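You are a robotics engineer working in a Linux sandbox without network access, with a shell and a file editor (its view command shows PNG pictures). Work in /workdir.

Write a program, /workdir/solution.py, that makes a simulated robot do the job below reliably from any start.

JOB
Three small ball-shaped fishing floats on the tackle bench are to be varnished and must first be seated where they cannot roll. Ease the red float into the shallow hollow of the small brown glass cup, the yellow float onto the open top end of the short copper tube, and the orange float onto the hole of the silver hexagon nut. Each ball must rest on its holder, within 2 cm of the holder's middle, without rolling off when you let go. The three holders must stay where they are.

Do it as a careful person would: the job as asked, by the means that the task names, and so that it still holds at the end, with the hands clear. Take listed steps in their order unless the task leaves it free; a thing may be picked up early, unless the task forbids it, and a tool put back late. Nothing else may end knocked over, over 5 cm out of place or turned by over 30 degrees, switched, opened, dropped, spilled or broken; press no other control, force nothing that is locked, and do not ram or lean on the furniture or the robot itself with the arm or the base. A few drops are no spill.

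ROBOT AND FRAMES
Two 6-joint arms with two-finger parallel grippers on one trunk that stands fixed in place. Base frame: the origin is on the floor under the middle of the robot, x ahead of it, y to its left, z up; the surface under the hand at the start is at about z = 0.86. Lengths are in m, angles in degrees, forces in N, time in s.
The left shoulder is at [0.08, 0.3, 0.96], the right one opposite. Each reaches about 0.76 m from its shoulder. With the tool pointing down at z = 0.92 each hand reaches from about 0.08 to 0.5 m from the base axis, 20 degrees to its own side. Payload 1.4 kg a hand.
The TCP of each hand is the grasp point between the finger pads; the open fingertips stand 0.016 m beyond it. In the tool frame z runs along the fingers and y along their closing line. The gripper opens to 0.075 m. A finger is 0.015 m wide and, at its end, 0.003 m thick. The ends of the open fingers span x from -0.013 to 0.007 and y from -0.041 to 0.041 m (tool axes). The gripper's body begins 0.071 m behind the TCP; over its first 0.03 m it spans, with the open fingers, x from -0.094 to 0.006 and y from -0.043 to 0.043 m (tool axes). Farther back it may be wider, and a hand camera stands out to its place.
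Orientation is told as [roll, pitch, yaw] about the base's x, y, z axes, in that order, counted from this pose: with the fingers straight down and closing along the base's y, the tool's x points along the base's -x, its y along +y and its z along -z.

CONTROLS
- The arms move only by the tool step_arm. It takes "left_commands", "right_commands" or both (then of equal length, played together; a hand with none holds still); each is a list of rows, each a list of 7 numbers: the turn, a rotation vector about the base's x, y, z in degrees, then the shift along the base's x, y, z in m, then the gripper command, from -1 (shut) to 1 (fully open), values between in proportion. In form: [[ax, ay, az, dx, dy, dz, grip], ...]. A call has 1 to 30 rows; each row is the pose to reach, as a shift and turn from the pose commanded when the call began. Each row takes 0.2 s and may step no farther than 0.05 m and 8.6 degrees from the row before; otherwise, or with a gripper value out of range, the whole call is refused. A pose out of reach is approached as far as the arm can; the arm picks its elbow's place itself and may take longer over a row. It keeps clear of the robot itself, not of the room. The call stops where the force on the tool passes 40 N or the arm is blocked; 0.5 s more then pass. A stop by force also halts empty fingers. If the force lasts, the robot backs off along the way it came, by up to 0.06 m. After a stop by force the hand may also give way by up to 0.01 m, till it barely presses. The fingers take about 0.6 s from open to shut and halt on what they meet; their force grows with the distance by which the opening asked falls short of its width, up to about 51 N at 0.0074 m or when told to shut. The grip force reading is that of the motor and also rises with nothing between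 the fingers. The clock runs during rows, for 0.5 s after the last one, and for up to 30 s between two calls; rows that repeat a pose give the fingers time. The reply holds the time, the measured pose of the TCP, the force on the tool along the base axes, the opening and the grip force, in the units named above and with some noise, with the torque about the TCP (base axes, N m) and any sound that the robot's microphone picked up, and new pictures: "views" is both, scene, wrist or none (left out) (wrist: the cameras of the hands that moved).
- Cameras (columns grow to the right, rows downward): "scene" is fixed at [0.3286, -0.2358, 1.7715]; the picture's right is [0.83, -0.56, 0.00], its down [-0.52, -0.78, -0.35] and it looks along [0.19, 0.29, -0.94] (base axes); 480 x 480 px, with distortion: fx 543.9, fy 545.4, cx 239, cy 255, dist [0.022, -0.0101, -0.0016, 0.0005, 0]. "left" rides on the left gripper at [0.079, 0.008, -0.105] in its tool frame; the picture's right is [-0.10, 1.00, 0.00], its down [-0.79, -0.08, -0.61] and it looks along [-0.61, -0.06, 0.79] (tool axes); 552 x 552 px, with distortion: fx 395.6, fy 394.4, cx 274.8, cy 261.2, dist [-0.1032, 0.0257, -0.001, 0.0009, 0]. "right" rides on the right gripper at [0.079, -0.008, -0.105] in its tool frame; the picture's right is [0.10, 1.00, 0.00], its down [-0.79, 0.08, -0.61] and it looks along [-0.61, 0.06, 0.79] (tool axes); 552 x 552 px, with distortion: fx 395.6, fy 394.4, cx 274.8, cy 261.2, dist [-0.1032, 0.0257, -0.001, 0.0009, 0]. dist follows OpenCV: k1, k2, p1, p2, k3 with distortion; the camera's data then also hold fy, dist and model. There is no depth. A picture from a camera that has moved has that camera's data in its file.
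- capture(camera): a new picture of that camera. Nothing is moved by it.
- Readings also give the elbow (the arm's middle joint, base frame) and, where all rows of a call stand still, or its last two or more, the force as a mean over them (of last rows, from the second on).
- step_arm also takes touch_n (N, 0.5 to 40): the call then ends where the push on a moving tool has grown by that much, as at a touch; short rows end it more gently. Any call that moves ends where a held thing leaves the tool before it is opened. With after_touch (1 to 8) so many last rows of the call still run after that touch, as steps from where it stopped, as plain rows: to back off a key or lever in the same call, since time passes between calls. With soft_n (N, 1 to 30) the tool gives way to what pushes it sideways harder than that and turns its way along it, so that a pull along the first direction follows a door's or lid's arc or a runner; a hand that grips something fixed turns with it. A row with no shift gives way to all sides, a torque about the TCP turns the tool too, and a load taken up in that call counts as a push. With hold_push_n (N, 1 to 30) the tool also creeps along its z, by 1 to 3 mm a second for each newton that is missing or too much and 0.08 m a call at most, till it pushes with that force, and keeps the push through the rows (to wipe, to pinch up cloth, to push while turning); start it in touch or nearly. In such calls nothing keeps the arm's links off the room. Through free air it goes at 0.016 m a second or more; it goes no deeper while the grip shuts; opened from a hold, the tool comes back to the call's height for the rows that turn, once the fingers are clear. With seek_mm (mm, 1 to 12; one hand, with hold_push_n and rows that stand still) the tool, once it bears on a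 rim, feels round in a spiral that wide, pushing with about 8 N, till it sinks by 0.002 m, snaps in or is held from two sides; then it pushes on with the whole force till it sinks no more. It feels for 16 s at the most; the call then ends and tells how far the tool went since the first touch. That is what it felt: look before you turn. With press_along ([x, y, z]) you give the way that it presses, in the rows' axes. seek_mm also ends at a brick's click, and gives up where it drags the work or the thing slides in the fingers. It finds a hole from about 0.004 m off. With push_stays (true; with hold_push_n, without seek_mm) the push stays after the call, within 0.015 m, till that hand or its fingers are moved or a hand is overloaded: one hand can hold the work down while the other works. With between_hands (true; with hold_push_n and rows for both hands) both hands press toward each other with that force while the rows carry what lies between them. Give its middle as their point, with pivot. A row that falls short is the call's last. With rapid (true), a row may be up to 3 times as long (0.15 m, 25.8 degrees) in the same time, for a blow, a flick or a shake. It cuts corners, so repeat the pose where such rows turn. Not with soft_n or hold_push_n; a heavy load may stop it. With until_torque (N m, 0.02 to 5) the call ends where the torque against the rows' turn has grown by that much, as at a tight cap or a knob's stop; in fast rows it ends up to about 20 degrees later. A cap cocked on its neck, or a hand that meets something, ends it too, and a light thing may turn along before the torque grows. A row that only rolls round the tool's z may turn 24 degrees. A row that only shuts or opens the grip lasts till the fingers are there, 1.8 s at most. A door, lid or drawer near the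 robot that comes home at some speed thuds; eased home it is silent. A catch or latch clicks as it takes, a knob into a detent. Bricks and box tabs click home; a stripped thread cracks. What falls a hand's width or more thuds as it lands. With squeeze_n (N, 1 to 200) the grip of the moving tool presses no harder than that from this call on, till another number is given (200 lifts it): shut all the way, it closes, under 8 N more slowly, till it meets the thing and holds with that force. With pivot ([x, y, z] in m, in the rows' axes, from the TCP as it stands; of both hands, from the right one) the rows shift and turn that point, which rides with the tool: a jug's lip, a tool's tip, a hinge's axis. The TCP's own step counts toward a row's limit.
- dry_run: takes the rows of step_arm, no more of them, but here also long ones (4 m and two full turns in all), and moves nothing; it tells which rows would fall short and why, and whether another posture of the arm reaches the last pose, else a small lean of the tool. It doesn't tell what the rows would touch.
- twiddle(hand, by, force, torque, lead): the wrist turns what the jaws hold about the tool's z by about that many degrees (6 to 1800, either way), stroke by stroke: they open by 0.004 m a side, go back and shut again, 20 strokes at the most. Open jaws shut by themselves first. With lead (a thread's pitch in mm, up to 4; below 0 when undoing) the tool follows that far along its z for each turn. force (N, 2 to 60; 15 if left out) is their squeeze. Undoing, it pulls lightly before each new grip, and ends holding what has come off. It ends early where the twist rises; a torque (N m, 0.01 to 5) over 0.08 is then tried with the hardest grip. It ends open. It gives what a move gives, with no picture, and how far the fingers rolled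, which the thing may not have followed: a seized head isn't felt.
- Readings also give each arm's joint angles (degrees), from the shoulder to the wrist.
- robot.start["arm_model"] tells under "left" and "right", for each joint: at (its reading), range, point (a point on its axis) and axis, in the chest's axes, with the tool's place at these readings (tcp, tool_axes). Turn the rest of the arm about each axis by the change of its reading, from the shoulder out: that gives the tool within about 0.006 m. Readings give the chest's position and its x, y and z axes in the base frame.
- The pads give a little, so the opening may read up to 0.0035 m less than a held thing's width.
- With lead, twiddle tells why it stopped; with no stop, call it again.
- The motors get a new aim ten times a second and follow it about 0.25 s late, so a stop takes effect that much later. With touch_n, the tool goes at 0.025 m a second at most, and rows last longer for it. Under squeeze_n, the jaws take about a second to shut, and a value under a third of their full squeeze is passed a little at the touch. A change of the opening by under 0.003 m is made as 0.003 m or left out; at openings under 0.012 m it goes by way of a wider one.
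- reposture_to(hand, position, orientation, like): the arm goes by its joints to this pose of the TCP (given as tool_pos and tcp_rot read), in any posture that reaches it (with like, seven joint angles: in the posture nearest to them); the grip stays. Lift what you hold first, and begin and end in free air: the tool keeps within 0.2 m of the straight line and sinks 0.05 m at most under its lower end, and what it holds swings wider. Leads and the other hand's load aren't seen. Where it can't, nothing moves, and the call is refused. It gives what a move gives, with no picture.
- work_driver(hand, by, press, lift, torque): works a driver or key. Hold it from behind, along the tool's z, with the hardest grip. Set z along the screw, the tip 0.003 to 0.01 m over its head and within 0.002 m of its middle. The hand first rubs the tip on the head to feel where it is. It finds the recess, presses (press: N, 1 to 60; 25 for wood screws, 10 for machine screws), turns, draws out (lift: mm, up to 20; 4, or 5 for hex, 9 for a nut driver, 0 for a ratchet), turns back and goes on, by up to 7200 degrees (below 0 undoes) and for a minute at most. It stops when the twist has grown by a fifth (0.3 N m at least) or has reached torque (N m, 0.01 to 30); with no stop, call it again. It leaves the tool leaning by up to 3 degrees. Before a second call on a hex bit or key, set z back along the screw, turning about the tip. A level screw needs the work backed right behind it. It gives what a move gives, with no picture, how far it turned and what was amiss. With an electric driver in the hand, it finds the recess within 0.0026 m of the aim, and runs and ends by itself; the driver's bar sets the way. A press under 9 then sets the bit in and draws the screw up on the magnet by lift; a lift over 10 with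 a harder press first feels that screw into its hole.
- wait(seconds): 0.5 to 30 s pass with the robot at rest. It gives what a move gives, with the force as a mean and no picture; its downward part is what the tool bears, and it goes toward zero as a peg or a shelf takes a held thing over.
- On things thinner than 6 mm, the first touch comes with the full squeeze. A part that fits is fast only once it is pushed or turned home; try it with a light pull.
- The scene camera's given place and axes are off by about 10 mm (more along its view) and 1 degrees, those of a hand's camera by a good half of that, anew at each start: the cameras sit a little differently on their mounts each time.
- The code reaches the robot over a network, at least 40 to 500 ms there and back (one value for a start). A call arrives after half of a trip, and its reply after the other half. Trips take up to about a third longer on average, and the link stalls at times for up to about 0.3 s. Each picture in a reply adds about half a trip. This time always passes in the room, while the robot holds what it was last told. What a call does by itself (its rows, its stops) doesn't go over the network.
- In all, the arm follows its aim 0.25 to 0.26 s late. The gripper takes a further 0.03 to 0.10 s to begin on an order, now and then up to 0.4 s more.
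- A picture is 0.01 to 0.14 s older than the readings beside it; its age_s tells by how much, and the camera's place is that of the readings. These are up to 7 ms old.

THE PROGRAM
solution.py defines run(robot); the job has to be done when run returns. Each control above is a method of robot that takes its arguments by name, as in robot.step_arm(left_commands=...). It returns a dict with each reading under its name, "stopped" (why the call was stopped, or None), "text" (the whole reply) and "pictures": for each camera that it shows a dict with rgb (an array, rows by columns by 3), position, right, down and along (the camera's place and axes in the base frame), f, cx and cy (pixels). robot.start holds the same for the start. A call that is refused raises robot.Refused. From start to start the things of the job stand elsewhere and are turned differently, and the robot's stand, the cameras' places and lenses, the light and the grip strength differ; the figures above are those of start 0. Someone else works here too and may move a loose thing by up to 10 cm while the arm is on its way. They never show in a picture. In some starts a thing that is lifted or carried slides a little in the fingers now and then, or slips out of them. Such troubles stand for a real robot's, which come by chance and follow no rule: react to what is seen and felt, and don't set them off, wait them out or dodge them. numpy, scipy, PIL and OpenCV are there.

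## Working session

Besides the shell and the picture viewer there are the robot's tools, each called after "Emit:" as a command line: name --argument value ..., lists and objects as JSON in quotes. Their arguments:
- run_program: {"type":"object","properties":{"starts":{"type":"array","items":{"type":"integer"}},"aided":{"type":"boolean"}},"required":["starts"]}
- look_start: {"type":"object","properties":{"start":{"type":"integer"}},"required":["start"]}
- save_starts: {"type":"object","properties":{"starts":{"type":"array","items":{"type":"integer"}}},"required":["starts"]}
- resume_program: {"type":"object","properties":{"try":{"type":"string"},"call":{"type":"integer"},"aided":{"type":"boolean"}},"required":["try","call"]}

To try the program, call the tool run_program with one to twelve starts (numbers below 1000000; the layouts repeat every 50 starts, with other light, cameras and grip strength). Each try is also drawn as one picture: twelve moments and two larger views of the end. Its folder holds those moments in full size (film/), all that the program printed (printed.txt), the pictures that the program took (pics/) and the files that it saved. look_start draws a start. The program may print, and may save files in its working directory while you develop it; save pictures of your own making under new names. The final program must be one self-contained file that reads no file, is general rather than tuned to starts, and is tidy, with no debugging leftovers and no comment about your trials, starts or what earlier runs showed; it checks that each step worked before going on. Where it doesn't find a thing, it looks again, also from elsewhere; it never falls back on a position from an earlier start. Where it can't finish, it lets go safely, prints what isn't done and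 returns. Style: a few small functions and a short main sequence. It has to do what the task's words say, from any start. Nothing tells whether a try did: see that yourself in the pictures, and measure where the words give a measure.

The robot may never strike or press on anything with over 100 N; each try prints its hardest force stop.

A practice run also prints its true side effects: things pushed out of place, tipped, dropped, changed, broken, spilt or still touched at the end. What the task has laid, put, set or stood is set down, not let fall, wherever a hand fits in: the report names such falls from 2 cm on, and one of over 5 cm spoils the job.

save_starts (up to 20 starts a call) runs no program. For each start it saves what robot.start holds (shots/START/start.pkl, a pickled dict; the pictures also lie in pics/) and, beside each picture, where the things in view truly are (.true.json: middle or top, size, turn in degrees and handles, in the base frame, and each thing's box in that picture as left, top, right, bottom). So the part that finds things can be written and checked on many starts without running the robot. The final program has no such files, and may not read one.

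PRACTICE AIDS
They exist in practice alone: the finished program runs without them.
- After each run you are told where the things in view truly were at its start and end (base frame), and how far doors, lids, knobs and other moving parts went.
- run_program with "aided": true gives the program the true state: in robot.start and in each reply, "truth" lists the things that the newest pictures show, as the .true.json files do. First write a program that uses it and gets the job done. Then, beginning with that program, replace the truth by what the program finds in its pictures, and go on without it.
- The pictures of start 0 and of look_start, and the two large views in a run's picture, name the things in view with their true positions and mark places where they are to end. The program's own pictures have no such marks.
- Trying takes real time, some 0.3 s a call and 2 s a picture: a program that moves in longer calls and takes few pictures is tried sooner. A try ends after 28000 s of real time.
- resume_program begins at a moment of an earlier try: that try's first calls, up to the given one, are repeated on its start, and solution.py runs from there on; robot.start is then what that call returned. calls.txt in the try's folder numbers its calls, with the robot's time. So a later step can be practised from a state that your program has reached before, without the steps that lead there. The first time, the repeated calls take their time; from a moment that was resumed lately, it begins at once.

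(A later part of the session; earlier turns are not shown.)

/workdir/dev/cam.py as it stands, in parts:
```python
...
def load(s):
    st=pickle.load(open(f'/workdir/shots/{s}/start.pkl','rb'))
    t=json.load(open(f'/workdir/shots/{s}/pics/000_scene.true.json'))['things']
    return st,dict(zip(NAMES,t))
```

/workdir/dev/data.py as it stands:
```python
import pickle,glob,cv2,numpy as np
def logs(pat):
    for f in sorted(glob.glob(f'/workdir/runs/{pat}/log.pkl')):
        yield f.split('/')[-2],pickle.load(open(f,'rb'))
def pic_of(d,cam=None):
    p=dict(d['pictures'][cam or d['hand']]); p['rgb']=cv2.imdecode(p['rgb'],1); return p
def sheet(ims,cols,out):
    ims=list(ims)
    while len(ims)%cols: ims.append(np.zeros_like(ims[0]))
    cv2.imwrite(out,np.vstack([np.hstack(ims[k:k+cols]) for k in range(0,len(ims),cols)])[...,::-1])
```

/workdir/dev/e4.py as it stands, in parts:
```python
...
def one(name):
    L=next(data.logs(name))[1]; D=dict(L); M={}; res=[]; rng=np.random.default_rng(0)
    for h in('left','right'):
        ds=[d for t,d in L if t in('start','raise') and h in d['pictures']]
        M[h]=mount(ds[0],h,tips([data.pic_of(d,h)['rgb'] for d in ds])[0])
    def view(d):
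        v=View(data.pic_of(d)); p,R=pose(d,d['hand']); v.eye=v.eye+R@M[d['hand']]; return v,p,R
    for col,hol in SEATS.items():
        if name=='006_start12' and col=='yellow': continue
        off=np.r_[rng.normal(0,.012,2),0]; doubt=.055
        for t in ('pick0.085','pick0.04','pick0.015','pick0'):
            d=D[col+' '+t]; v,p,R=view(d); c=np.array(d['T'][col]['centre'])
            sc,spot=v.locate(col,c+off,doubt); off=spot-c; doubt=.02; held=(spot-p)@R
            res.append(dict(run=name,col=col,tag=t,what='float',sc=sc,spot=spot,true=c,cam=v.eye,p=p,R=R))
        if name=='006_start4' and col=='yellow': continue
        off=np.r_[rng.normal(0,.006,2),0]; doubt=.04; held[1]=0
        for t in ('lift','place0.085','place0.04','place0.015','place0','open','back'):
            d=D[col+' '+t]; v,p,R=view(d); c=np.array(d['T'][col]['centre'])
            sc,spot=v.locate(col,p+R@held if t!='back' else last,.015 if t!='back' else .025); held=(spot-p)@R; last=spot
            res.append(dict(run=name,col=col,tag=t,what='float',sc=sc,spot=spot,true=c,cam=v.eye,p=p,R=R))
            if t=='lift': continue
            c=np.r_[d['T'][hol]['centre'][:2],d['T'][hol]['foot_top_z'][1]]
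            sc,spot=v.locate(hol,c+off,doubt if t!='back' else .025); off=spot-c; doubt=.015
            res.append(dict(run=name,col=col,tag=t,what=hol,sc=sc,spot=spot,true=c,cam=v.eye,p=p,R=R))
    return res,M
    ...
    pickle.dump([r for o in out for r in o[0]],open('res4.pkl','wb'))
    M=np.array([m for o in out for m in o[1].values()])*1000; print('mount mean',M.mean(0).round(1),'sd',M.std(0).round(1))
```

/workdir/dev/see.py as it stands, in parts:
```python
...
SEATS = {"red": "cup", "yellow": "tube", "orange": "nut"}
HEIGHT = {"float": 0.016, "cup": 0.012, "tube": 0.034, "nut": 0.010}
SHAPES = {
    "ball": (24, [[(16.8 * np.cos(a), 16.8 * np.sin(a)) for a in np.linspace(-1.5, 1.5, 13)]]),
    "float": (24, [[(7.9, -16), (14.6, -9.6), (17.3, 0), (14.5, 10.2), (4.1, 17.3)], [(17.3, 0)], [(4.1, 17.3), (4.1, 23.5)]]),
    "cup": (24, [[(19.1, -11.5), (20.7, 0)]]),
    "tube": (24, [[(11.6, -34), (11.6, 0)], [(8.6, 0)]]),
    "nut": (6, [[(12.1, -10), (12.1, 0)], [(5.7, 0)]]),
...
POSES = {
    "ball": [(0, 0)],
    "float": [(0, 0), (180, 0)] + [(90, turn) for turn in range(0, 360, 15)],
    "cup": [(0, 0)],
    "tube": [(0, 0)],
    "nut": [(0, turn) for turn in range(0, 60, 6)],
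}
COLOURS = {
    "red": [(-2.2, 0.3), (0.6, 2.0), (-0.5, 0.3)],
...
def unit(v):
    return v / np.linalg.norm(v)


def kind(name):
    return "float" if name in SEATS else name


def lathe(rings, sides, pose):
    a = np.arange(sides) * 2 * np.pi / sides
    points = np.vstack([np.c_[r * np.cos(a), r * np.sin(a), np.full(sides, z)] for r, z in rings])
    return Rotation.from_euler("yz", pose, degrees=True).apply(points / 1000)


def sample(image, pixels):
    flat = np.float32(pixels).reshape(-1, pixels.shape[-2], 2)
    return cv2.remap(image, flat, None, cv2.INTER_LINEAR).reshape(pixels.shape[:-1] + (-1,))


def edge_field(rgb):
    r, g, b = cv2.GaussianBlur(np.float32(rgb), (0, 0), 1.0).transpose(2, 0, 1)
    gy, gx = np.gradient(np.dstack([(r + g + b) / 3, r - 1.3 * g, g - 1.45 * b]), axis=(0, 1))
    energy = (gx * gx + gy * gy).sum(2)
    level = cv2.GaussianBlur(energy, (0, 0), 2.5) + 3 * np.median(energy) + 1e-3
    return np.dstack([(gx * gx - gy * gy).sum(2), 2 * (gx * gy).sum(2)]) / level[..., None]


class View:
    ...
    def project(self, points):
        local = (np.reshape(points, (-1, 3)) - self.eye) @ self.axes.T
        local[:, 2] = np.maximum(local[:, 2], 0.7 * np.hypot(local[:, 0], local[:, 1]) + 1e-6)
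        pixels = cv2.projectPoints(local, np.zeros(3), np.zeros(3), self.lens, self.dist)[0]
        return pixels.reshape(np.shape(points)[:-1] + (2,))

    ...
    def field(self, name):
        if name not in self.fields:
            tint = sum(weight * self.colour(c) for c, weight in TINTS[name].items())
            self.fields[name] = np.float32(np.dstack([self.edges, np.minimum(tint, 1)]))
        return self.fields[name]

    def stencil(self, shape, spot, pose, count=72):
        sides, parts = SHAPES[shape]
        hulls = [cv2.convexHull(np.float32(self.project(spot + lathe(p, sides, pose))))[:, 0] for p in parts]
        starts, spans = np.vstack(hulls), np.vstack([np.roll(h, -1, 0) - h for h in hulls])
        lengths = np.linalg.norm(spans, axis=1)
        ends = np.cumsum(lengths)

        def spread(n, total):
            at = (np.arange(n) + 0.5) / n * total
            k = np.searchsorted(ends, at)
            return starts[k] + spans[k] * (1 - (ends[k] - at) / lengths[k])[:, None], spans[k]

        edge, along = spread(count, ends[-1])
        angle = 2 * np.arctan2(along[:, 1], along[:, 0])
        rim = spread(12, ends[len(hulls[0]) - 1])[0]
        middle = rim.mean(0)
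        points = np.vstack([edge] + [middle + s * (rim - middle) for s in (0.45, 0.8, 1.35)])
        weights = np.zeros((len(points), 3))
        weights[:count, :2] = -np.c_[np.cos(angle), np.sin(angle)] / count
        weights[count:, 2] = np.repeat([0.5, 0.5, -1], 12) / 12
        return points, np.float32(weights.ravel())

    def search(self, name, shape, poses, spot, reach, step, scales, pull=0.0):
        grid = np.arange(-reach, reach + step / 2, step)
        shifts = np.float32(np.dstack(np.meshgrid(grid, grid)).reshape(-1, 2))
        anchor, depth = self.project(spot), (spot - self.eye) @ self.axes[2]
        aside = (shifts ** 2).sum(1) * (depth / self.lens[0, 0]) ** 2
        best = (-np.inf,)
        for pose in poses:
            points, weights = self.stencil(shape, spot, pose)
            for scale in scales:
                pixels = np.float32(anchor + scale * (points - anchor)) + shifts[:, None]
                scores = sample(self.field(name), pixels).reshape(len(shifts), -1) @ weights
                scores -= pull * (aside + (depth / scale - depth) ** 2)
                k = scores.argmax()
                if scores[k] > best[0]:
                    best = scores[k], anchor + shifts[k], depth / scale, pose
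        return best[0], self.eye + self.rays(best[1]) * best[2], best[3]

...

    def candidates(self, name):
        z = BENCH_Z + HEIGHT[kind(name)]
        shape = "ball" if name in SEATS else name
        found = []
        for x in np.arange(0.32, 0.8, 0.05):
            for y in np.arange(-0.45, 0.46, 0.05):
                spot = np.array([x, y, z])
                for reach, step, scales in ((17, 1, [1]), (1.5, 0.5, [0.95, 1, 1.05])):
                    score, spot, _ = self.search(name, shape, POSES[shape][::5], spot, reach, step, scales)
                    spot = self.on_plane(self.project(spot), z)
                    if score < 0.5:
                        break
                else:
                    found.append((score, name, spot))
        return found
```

View /workdir/dev/m0.png

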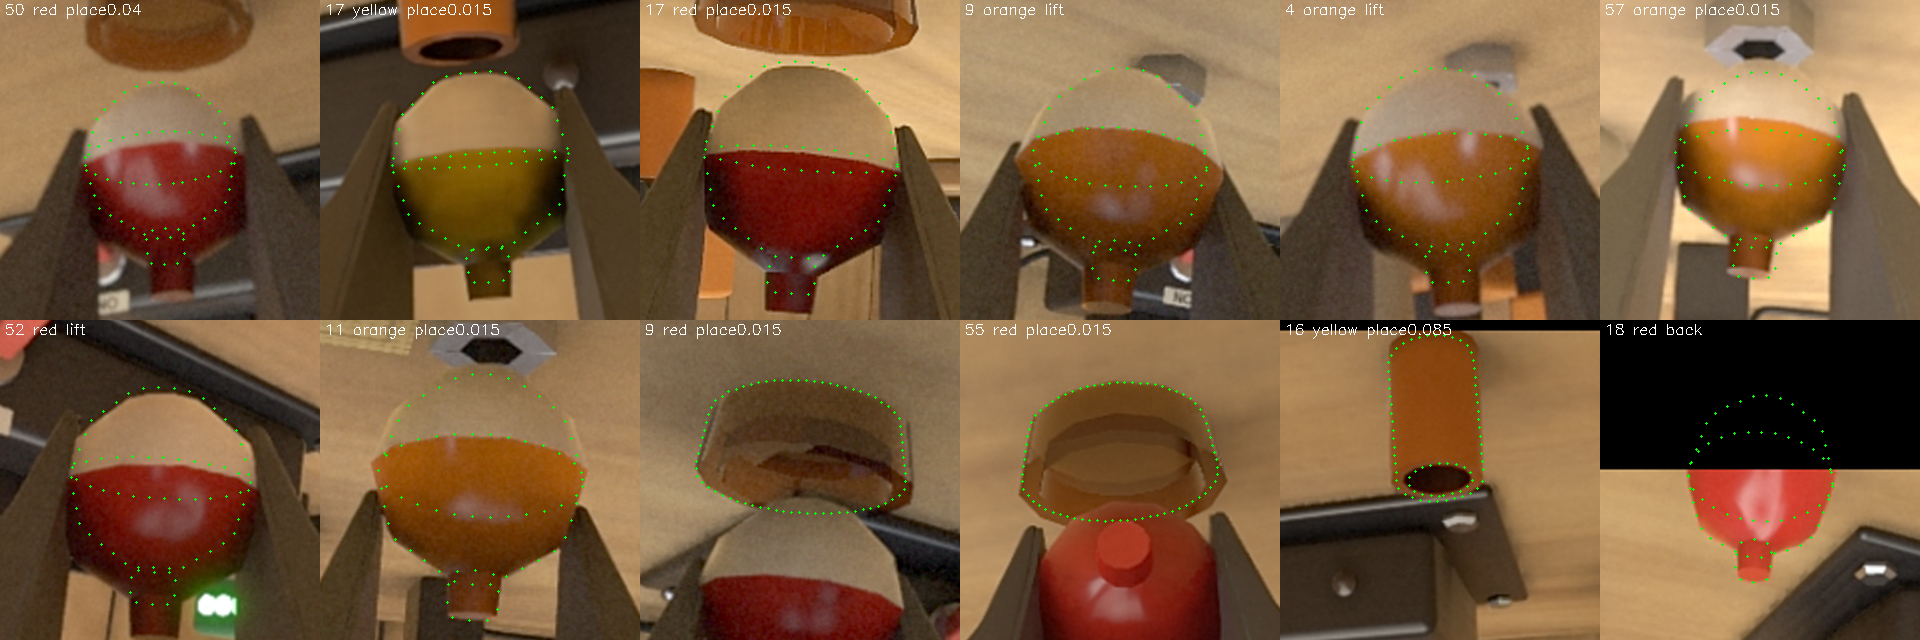

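```bash
cd /workdir/dev && python - <<'EOF'
s=open('see.py').read()
a=s.index('    def search('); b=s.index('    def candidates(')
s=s[:a]+'''    def search(self, name, models, spot, reach, step, scales, guess=None, doubt=None):
        grid = np.arange(-reach, reach + step / 2, step)
        shifts = np.float32(np.dstack(np.meshgrid(grid, grid)).reshape(-1, 2))
        anchor, depth = self.project(spot), (spot - self.eye) @ self.axes[2]
        rays = self.rays(anchor + shifts)
        best = (-np.inf,)
        for model in models:
            points, weights = self.stencil(model, spot)
            for scale in scales:
                pixels = np.float32(anchor + scale * (points - anchor)) + shifts[:, None]
                scores = sample(self.field(name), pixels).reshape(len(shifts), -1) @ weights
                spots = self.eye + rays * depth / scale
                if doubt:
                    scores -= PULL * ((spots - guess) ** 2).sum(1) / doubt ** 2
                k = scores.argmax()
                if scores[k] > best[0]:
                    best = scores[k], spots[k], model
        return best

    def locate(self, name, guess, doubt):
        depth = max((guess - self.eye) @ self.axes[2], 0.08)
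        span = min(doubt / depth, 0.25)
        scales = np.exp(np.linspace(-span, span, 2 * int(span / 0.025) + 3))
        rough, fine = MODELS[kind(name)]
        _, spot, _ = self.search(name, rough, guess, self.lens[0, 0] * doubt / depth, 1.5, scales, guess, doubt)
        _, spot, model = self.search(name, fine, spot, 5, 1, np.linspace(0.92, 1.08, 9), guess, doubt)
        self.model = model
        return self.search(name, [model], spot, 1.5, 0.3, np.linspace(0.976, 1.024, 13), guess, doubt)[:2]

'''+s[b:]
a=s.index('SHAPES = {'); b=s.index('COLOURS = {')
s=s[:a]+s[b:]
s=s.replace('''def lathe(rings, sides, pose):
    a = np.arange(sides) * 2 * np.pi / sides
    points = np.vstack([np.c_[r * np.cos(a), r * np.sin(a), np.full(sides, z)] for r, z in rings])
    return Rotation.from_euler("yz", pose, degrees=True).apply(points / 1000)
''','''def lathe(parts, sides=24, tilt=0, turn=0):
    a = np.arange(sides) * 2 * np.pi / sides
    pose = Rotation.from_euler("yz", (tilt, turn), degrees=True)
    return [pose.apply(np.vstack([np.c_[r * np.cos(a), r * np.sin(a), np.full(sides, z)] for r, z in rings])) / 1000
            for rings in parts]


FLOAT = [[(7.9, -16), (14.6, -9.6), (17.3, 0), (14.5, 10.2), (4.1, 17.3)], [(17.3, 0)], [(4.1, 17.3), (4.1, 23.5)]]
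BALL = lathe([[(16.8 * np.cos(a), 16.8 * np.sin(a)) for a in np.linspace(-1.5, 1.5, 13)]])
FLOATS = [lathe(FLOAT), lathe(FLOAT, tilt=180)] + [lathe(FLOAT, tilt=90, turn=t) for t in range(0, 360, 15)]
CUPS = [lathe([[(19.1, -11.5), (20.7, 0)]])]
TUBES = [lathe([[(11.6, -34), (11.6, 0)], [(8.6, 0)]])]
NUTS = [lathe([[(12.1, -10), (12.1, 0)], [(5.7, 0)]], sides=6, turn=t) for t in range(0, 60, 5)]
MODELS = {"float": ([BALL, FLOATS[0]], FLOATS), "cup": (CUPS, CUPS), "tube": (TUBES, TUBES), "nut": (NUTS[::4], NUTS)}
import os
PULL = float(os.environ.get('PULL', .3)); GAMMA = float(os.environ.get('GAMMA', 1)); CW = float(os.environ.get('CW', 1)); EK = float(os.environ.get('EK', 3))
''')
s=s.replace('''def stencil(self, shape, spot, pose, count=72):
        sides, parts = SHAPES[shape]
''','''def stencil(self, model, spot, count=72):
''').replace("self.project(spot + lathe(p, sides, pose))))[:, 0] for p in parts]","self.project(spot + part)))[:, 0] for part in model]")
s=s.replace('''        shape = "ball" if name in SEATS else name
''','').replace("self.search(name, shape, POSES[shape][::5], spot,","self.search(name, MODELS[kind(name)][0][:1], spot,")
s=s.replace("r, g, b = cv2.GaussianBlur(np.float32(rgb), (0, 0), 1.0).transpose(2, 0, 1)","r, g, b = (cv2.GaussianBlur(np.float32(rgb), (0, 0), 1.0).transpose(2, 0, 1) + 5) ** GAMMA")
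s=s.replace("r - 1.3 * g, g - 1.45 * b]","CW * (r - 1.3 ** GAMMA * g), CW * (g - 1.45 ** GAMMA * b)]").replace("3 * np.median(energy) + 1e-3","EK * np.median(energy) + 1e-9")
open('see.py','w').write(s)
s=open('e4.py').read()
s=s.replace("('pick0.085','pick0.04','pick0.015','pick0')","('pick0.085','pick0.04','pick0.015')").replace("('lift','place0.085','place0.04','place0.015','place0','open','back')","('place0.085','place0.04','place0.015')")
s=s.replace("doubt=.055","doubt=.035").replace("doubt=.02;","doubt=.015;").replace(".015 if t!='back' else .025",".012").replace("off=spot-c; doubt=.015\n","off=spot-c; doubt=.015 if t=='place0.085' else .01\n")
s=s.replace("    def view(d):","    if name=='006_start19': M['left']*=0\n    def view(d):")
s=s[:s.index("    M=np.array([m for")]+'''    R={(r['run'],r['col'],r['tag'],r['what']):r for o in out for r in o[0]}
    for t in ('place0.04','place0.015'):
        E=[];K=[]
        for (run,col,tag,what),a in R.items():
            if tag==t and what=='float':
                b=R[run,col,t,SEATS[col]]; e=(a['spot']-b['spot']-a['true']+b['true'])*1000; o=unit(a['R'][:,2]*[1,1,0]); E.append([e@o,np.cross(o,e)[2],e[2]]); K.append(run[9:]+col[0])
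        E=np.array(E); n=np.linalg.norm(E,axis=1); print(t,'mean',E.mean(0).round(1),'sd',E.std(0).round(1),'worst',[(K[i],int(n[i])) for i in np.argsort(-n)[:5]])
    print({w:np.percentile([r['sc'] for k,r in R.items() if (k[3],k[2][:4])==w],[0,10,50]).round(1).tolist() for w in [('float','pick'),('float','plac'),('cup','plac'),('tube','plac'),('nut','plac')]})
'''
open('e4.py','w').write(s)
EOF
export OMP_NUM_THREADS=1 OPENBLAS_NUM_THREADS=1; time python e4.py; GAMMA=.5 python e4.py; GAMMA=.5 CW=2 python e4.py;  GAMMA=.5 EK=1.5 python e4.py
```

```text
place0.04 mean [ 8.3 -0.6 -3.5] sd [5.2 2.1 3.7] worst [('9o', 19), ('50o', 19), ('4o', 17), ('1o', 17), ('8y', 16)]
place0.015 mean [ 6.6 -0.4 -2.5] sd [6.3 1.6 3. ] worst [('4o', 18), ('9o', 17), ('12o', 17), ('3o', 16), ('17o', 15)]
{('float', 'pick'): [0.8, 1.6, 1.8], ('float', 'plac'): [0.7, 1.1, 1.3], ('cup', 'plac'): [1.4, 1.9, 2.5], ('tube', 'plac'): [1.8, 2.1, 2.6], ('nut', 'plac'): [1.1, 1.4, 2.1]}
place0.04 mean [ 9.  -0.5 -3. ] sd [5.7 1.9 3.6] worst [('52o', 20), ('9o', 20), ('1r', 19), ('1y', 18), ('4o', 16)]
place0.015 mean [ 7.4 -0.7 -2.6] sd [7.  1.7 3.2] worst [('52o', 23), ('1r', 20), ('9o', 20), ('57y', 20), ('1y', 20)]
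{('float', 'pick'): [0.8, 1.6, 1.8], ('float', 'plac'): [0.6, 1.1, 1.3], ('cup', 'plac'): [1.5, 2.0, 2.5], ('tube', 'plac'): [1.9, 2.2, 2.5], ('nut', 'plac'): [1.1, 1.4, 2.1]}
place0.04 mean [ 8.6 -0.5 -2.6] sd [5.6 1.9 3.3] worst [('11o', 21), ('52o', 20), ('1y', 18), ('11y', 16), ('55y', 16)]
place0.015 mean [ 7.3 -0.5 -2.4] sd [6.6 1.7 3. ] worst [('11o', 21), ('52o', 21), ('57y', 19), ('1y', 18), ('9o', 17)]
{('float', 'pick'): [0.8, 1.6, 1.8], ('float', 'plac'): [0.6, 1.1, 1.3], ('cup', 'plac'): [1.5, 1.9, 2.4], ('tube', 'plac'): [1.9, 2.2, 2.5], ('nut', 'plac'): [1.1, 1.4, 2.0]}
place0.04 mean [ 8.6 -0.6 -3.2] sd [5.6 2.  3.8] worst [('52o', 20), ('1y', 19), ('57y', 17), ('4o', 17), ('1o', 16)]
place0.015 mean [ 7.7 -0.5 -2.8] sd [6.6 2.  3.1] worst [('52o', 22), ('57y', 20), ('1y', 20), ('4o', 17), ('3o', 16)]
{('float', 'pick'): [0.9, 1.6, 1.8], ('float', 'plac'): [0.7, 1.1, 1.3], ('cup', 'plac'): [1.6, 2.0, 2.5], ('tube', 'plac'): [1.9, 2.2, 2.6], ('nut', 'plac'): [1.1, 1.4, 2.1]}
real	0m48.780s
user	1m33.920s
sys	0m0.339s
```

```bash
cd /workdir/dev && sed -i "s/        if name=='006_start4' and col=='yellow': continue/        if name=='006_start4' and col=='yellow': continue\n        p,R=pose(D[col+' pick0'],d['hand']); held=(spot-p)@R/" e4.py && export OMP_NUM_THREADS=1 OPENBLAS_NUM_THREADS=1; python e4.py; GAMMA=.5 python e4.py; GAMMA=.5 CW=2 python e4.py;  GAMMA=.5 CW=2 PULL=.15 python e4.py; GAMMA=1 CW=2 PULL=.15 python e4.py
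```

```text
place0.04 mean [-0.4 -0.2 -0. ] sd [2.9 1.5 1.7] worst [('17y', 10), ('11o', 6), ('57o', 6), ('3y', 5), ('52o', 5)]
place0.015 mean [-0.8 -0.2  0.2] sd [2.8 1.  1.1] worst [('57o', 8), ('50o', 5), ('17y', 5), ('9r', 5), ('16r', 5)]
{('float', 'pick'): [0.8, 1.6, 1.8], ('float', 'plac'): [1.0, 1.3, 1.5], ('cup', 'plac'): [1.4, 1.9, 2.5], ('tube', 'plac'): [1.8, 2.1, 2.6], ('nut', 'plac'): [1.1, 1.4, 2.1]}
place0.04 mean [-0.8 -0.2  0.3] sd [3.1 1.6 1.8] worst [('17y', 11), ('3y', 7), ('57o', 6), ('18r', 6), ('11o', 6)]
place0.015 mean [-1.  -0.2  0.4] sd [2.8 1.  1.2] worst [('57o', 8), ('16r', 7), ('9r', 6), ('17y', 5), ('50o', 5)]
{('float', 'pick'): [0.8, 1.6, 1.8], ('float', 'plac'): [1.1, 1.3, 1.6], ('cup', 'plac'): [1.5, 2.0, 2.5], ('tube', 'plac'): [1.9, 2.2, 2.5], ('nut', 'plac'): [1.1, 1.4, 2.1]}
place0.04 mean [-1.  -0.2  0.4] sd [3.3 1.5 1.8] worst [('17y', 11), ('3y', 8), ('57o', 7), ('18r', 6), ('11o', 6)]
place0.015 mean [-1.  -0.1  0.4] sd [3.1 1.1 1.2] worst [('57o', 9), ('9r', 8), ('17y', 7), ('16r', 7), ('52o', 5)]
{('float', 'pick'): [0.8, 1.6, 1.8], ('float', 'plac'): [1.1, 1.3, 1.5], ('cup', 'plac'): [1.5, 1.9, 2.4], ('tube', 'plac'): [1.9, 2.2, 2.5], ('nut', 'plac'): [1.1, 1.4, 2.0]}
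place0.04 mean [-1.  -0.2  0.4] sd [3.2 1.5 1.8] worst [('17y', 11), ('3y', 8), ('57o', 7), ('11o', 6), ('18r', 6)]
place0.015 mean [-1.1 -0.1  0.5] sd [3.3 1.  1.3] worst [('9r', 9), ('57o', 9), ('16r', 7), ('17y', 6), ('50o', 5)]
{('float', 'pick'): [0.9, 1.6, 1.8], ('float', 'plac'): [1.1, 1.3, 1.5], ('cup', 'plac'): [1.5, 1.9, 2.4], ('tube', 'plac'): [1.9, 2.2, 2.5], ('nut', 'plac'): [1.1, 1.4, 2.0]}
place0.04 mean [-0.4 -0.2  0. ] sd [3.2 1.5 1.8] worst [('17y', 11), ('11o', 6), ('52y', 6), ('57o', 6), ('50r', 6)]
place0.015 mean [-0.9 -0.2  0.3] sd [3.3 1.1 1.2] worst [('57o', 9), ('17r', 8), ('9r', 8), ('17y', 7), ('16r', 6)]
{('float', 'pick'): [1.1, 1.6, 1.8], ('float', 'plac'): [1.1, 1.2, 1.5], ('cup', 'plac'): [1.4, 1.9, 2.4], ('tube', 'plac'): [1.9, 2.2, 2.5], ('nut', 'plac'): [1.0, 1.4, 2.0]}
```

```bash
cd /workdir/dev && export OMP_NUM_THREADS=1 OPENBLAS_NUM_THREADS=1; python e4.py >/dev/null; cat > r5.py <<'EOF'
import pickle,numpy as np,data
from scipy.spatial.transform import Rotation as Rot
res=pickle.load(open('res4.pkl','rb')); R={(r['run'],r['col'],r['tag'],r['what']):r for r in res}
V=np.array([-.61,0,.79]); W=np.array([.79,0,.61])
def rng(r): return (np.linalg.norm(r['spot']-r['cam'])-np.linalg.norm(r['true']-r['cam']))*1000
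H={'red':'cup','yellow':'tube','orange':'nut'}; E=[]
for name,L in data.logs('00[567]_*'):
    D=dict(L); line=name[9:].ljust(3)
    for col in H:
        if (name,col,'place0.04','float') not in R: line+=' |'+' '*40; continue
        a=R[name,col,'pick0.015','float']; d=D[col+' pick0']; h=d['hand']
        p=np.array(d[h+'_tool_pos']); Q=Rot.from_euler('xyz',d[h+'_tcp_rot'],degrees=True).as_matrix()@np.diag([-1,1,-1])
        v=[(a['spot']-p)@Q]+[(r['spot']-r['p'])@r['R'] for t in('place0.085','place0.04','place0.015') for r in [R[name,col,t,'float']]]
        v=np.array(v)*1000; line+=' | rng '+' '.join('%3.0f'%x for x in v@V)+' dn '+' '.join('%3.0f'%x for x in v@W)
        r=R[name,col,'place0.015','float']; b=R[name,col,'place0.015',H[col]]; b4=R[name,col,'place0.04',H[col]]
        E.append([rng(r)-rng(b),rng(r)-(v[3]-v[0])@V-rng(b),rng(r)-(v[3]-(v[0]+v[1:].mean(0))/2)@V-rng(b),rng(r)-(v[3]-(v[0]+v[1:].mean(0))/2)@V-(rng(b)+rng(b4))/2, rng(r)-(v[3]-(v[0]+v[1:].mean(0))/2)@V-rng(b4)])
    print(line)
E=np.array(E); print(E.mean(0).round(1),E.std(0).round(1),abs(E).max(0).round(1))
EOF
python r5.py
```

```text
13  | rng   6   6   6   5 dn   9  10  10  10 | rng   8   6   6   6 dn   7   8   8   7 | rng   8   6   7   6 dn   5   7   7   6
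16  | rng   6   1   1   0 dn  11  12  12  12 | rng  10   9   9  10 dn  16  17  17  17 | rng   8   4   5   5 dn   9  10  10  10
8   | rng   6   3   1   1 dn   1   2   2   3 | rng   6   3   2   2 dn   2   4   4   4 | rng   5   1   2   1 dn   6   9  10  10
1   | rng   7   6   7   6 dn  11  11  11  11 | rng   8   6   6   6 dn  11  12  12  12 | rng   5   2   6   2 dn   1   2   2   2
11  | rng   5   4   5   5 dn   6   7   7   7 | rng   7   4   4   3 dn   4   7   7   7 | rng   8   8   9   8 dn  18  19  19  19
12  | rng   6   4   5   4 dn   0   2   2   2 |                                         | rng   8   1   2   1 dn   0   3   3   3
17  | rng   9   7   6   7 dn   7   7   7   7 | rng   7   2   1   3 dn  -0   2   2   2 | rng   7   6   5   5 dn  10   7   7   7
18  | rng  10   4   4   4 dn  14  20  20  20 | rng   4   2   2   1 dn  14  18  17  17 | rng   9   6   6   6 dn  14  15  15  15
19  | rng  12  10   9   9 dn   8  10   9   9 | rng  12  11  10   9 dn   7   8   8   8 | rng  15  15  13  13 dn   5   5   5   5
3   | rng   5   1   2   3 dn   7   9   9   9 | rng   7   3   1   1 dn   2   4   4   4 | rng   6   2   3   3 dn  12  17  17  17
4   | rng   8  10  12  11 dn   1   7   7   7 |                                         | rng   5   6   8   8 dn   2   5   5   6
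9   | rng   6   0   1  -0 dn   6   9   9   9 | rng   5   4   4   4 dn   2   4   4   5 | rng   6   2   1   3 dn   8  10  10  11
50  | rng   7   8  11  12 dn   1   5   6   6 | rng   5   4   4   4 dn   1   2   2   2 | rng   6   2   2   0 dn   2   4   4   3
52  | rng   6   2   4   2 dn   3   2   2   2 | rng   5   4   4   5 dn  22  19  19  19 | rng   3   2   2   3 dn   7   6   6   6
55  | rng   9   5   5   6 dn  -1   1   1   1 | rng   8   5   5   2 dn  -1   3   3   2 | rng   4   1   4   4 dn   7   9  10  10
57  | rng   5   4   4   3 dn   7   6   6   6 | rng   3  -1  -1  -2 dn   6   9   9   9 | rng   8  12  13  14 dn   3   1   1   1
[-1.   1.2  0.1  0.2  0.4] [2.8 1.8 1.8 1.9 2.1] [8.7 4.9 4.7 4.5 4.3]
```

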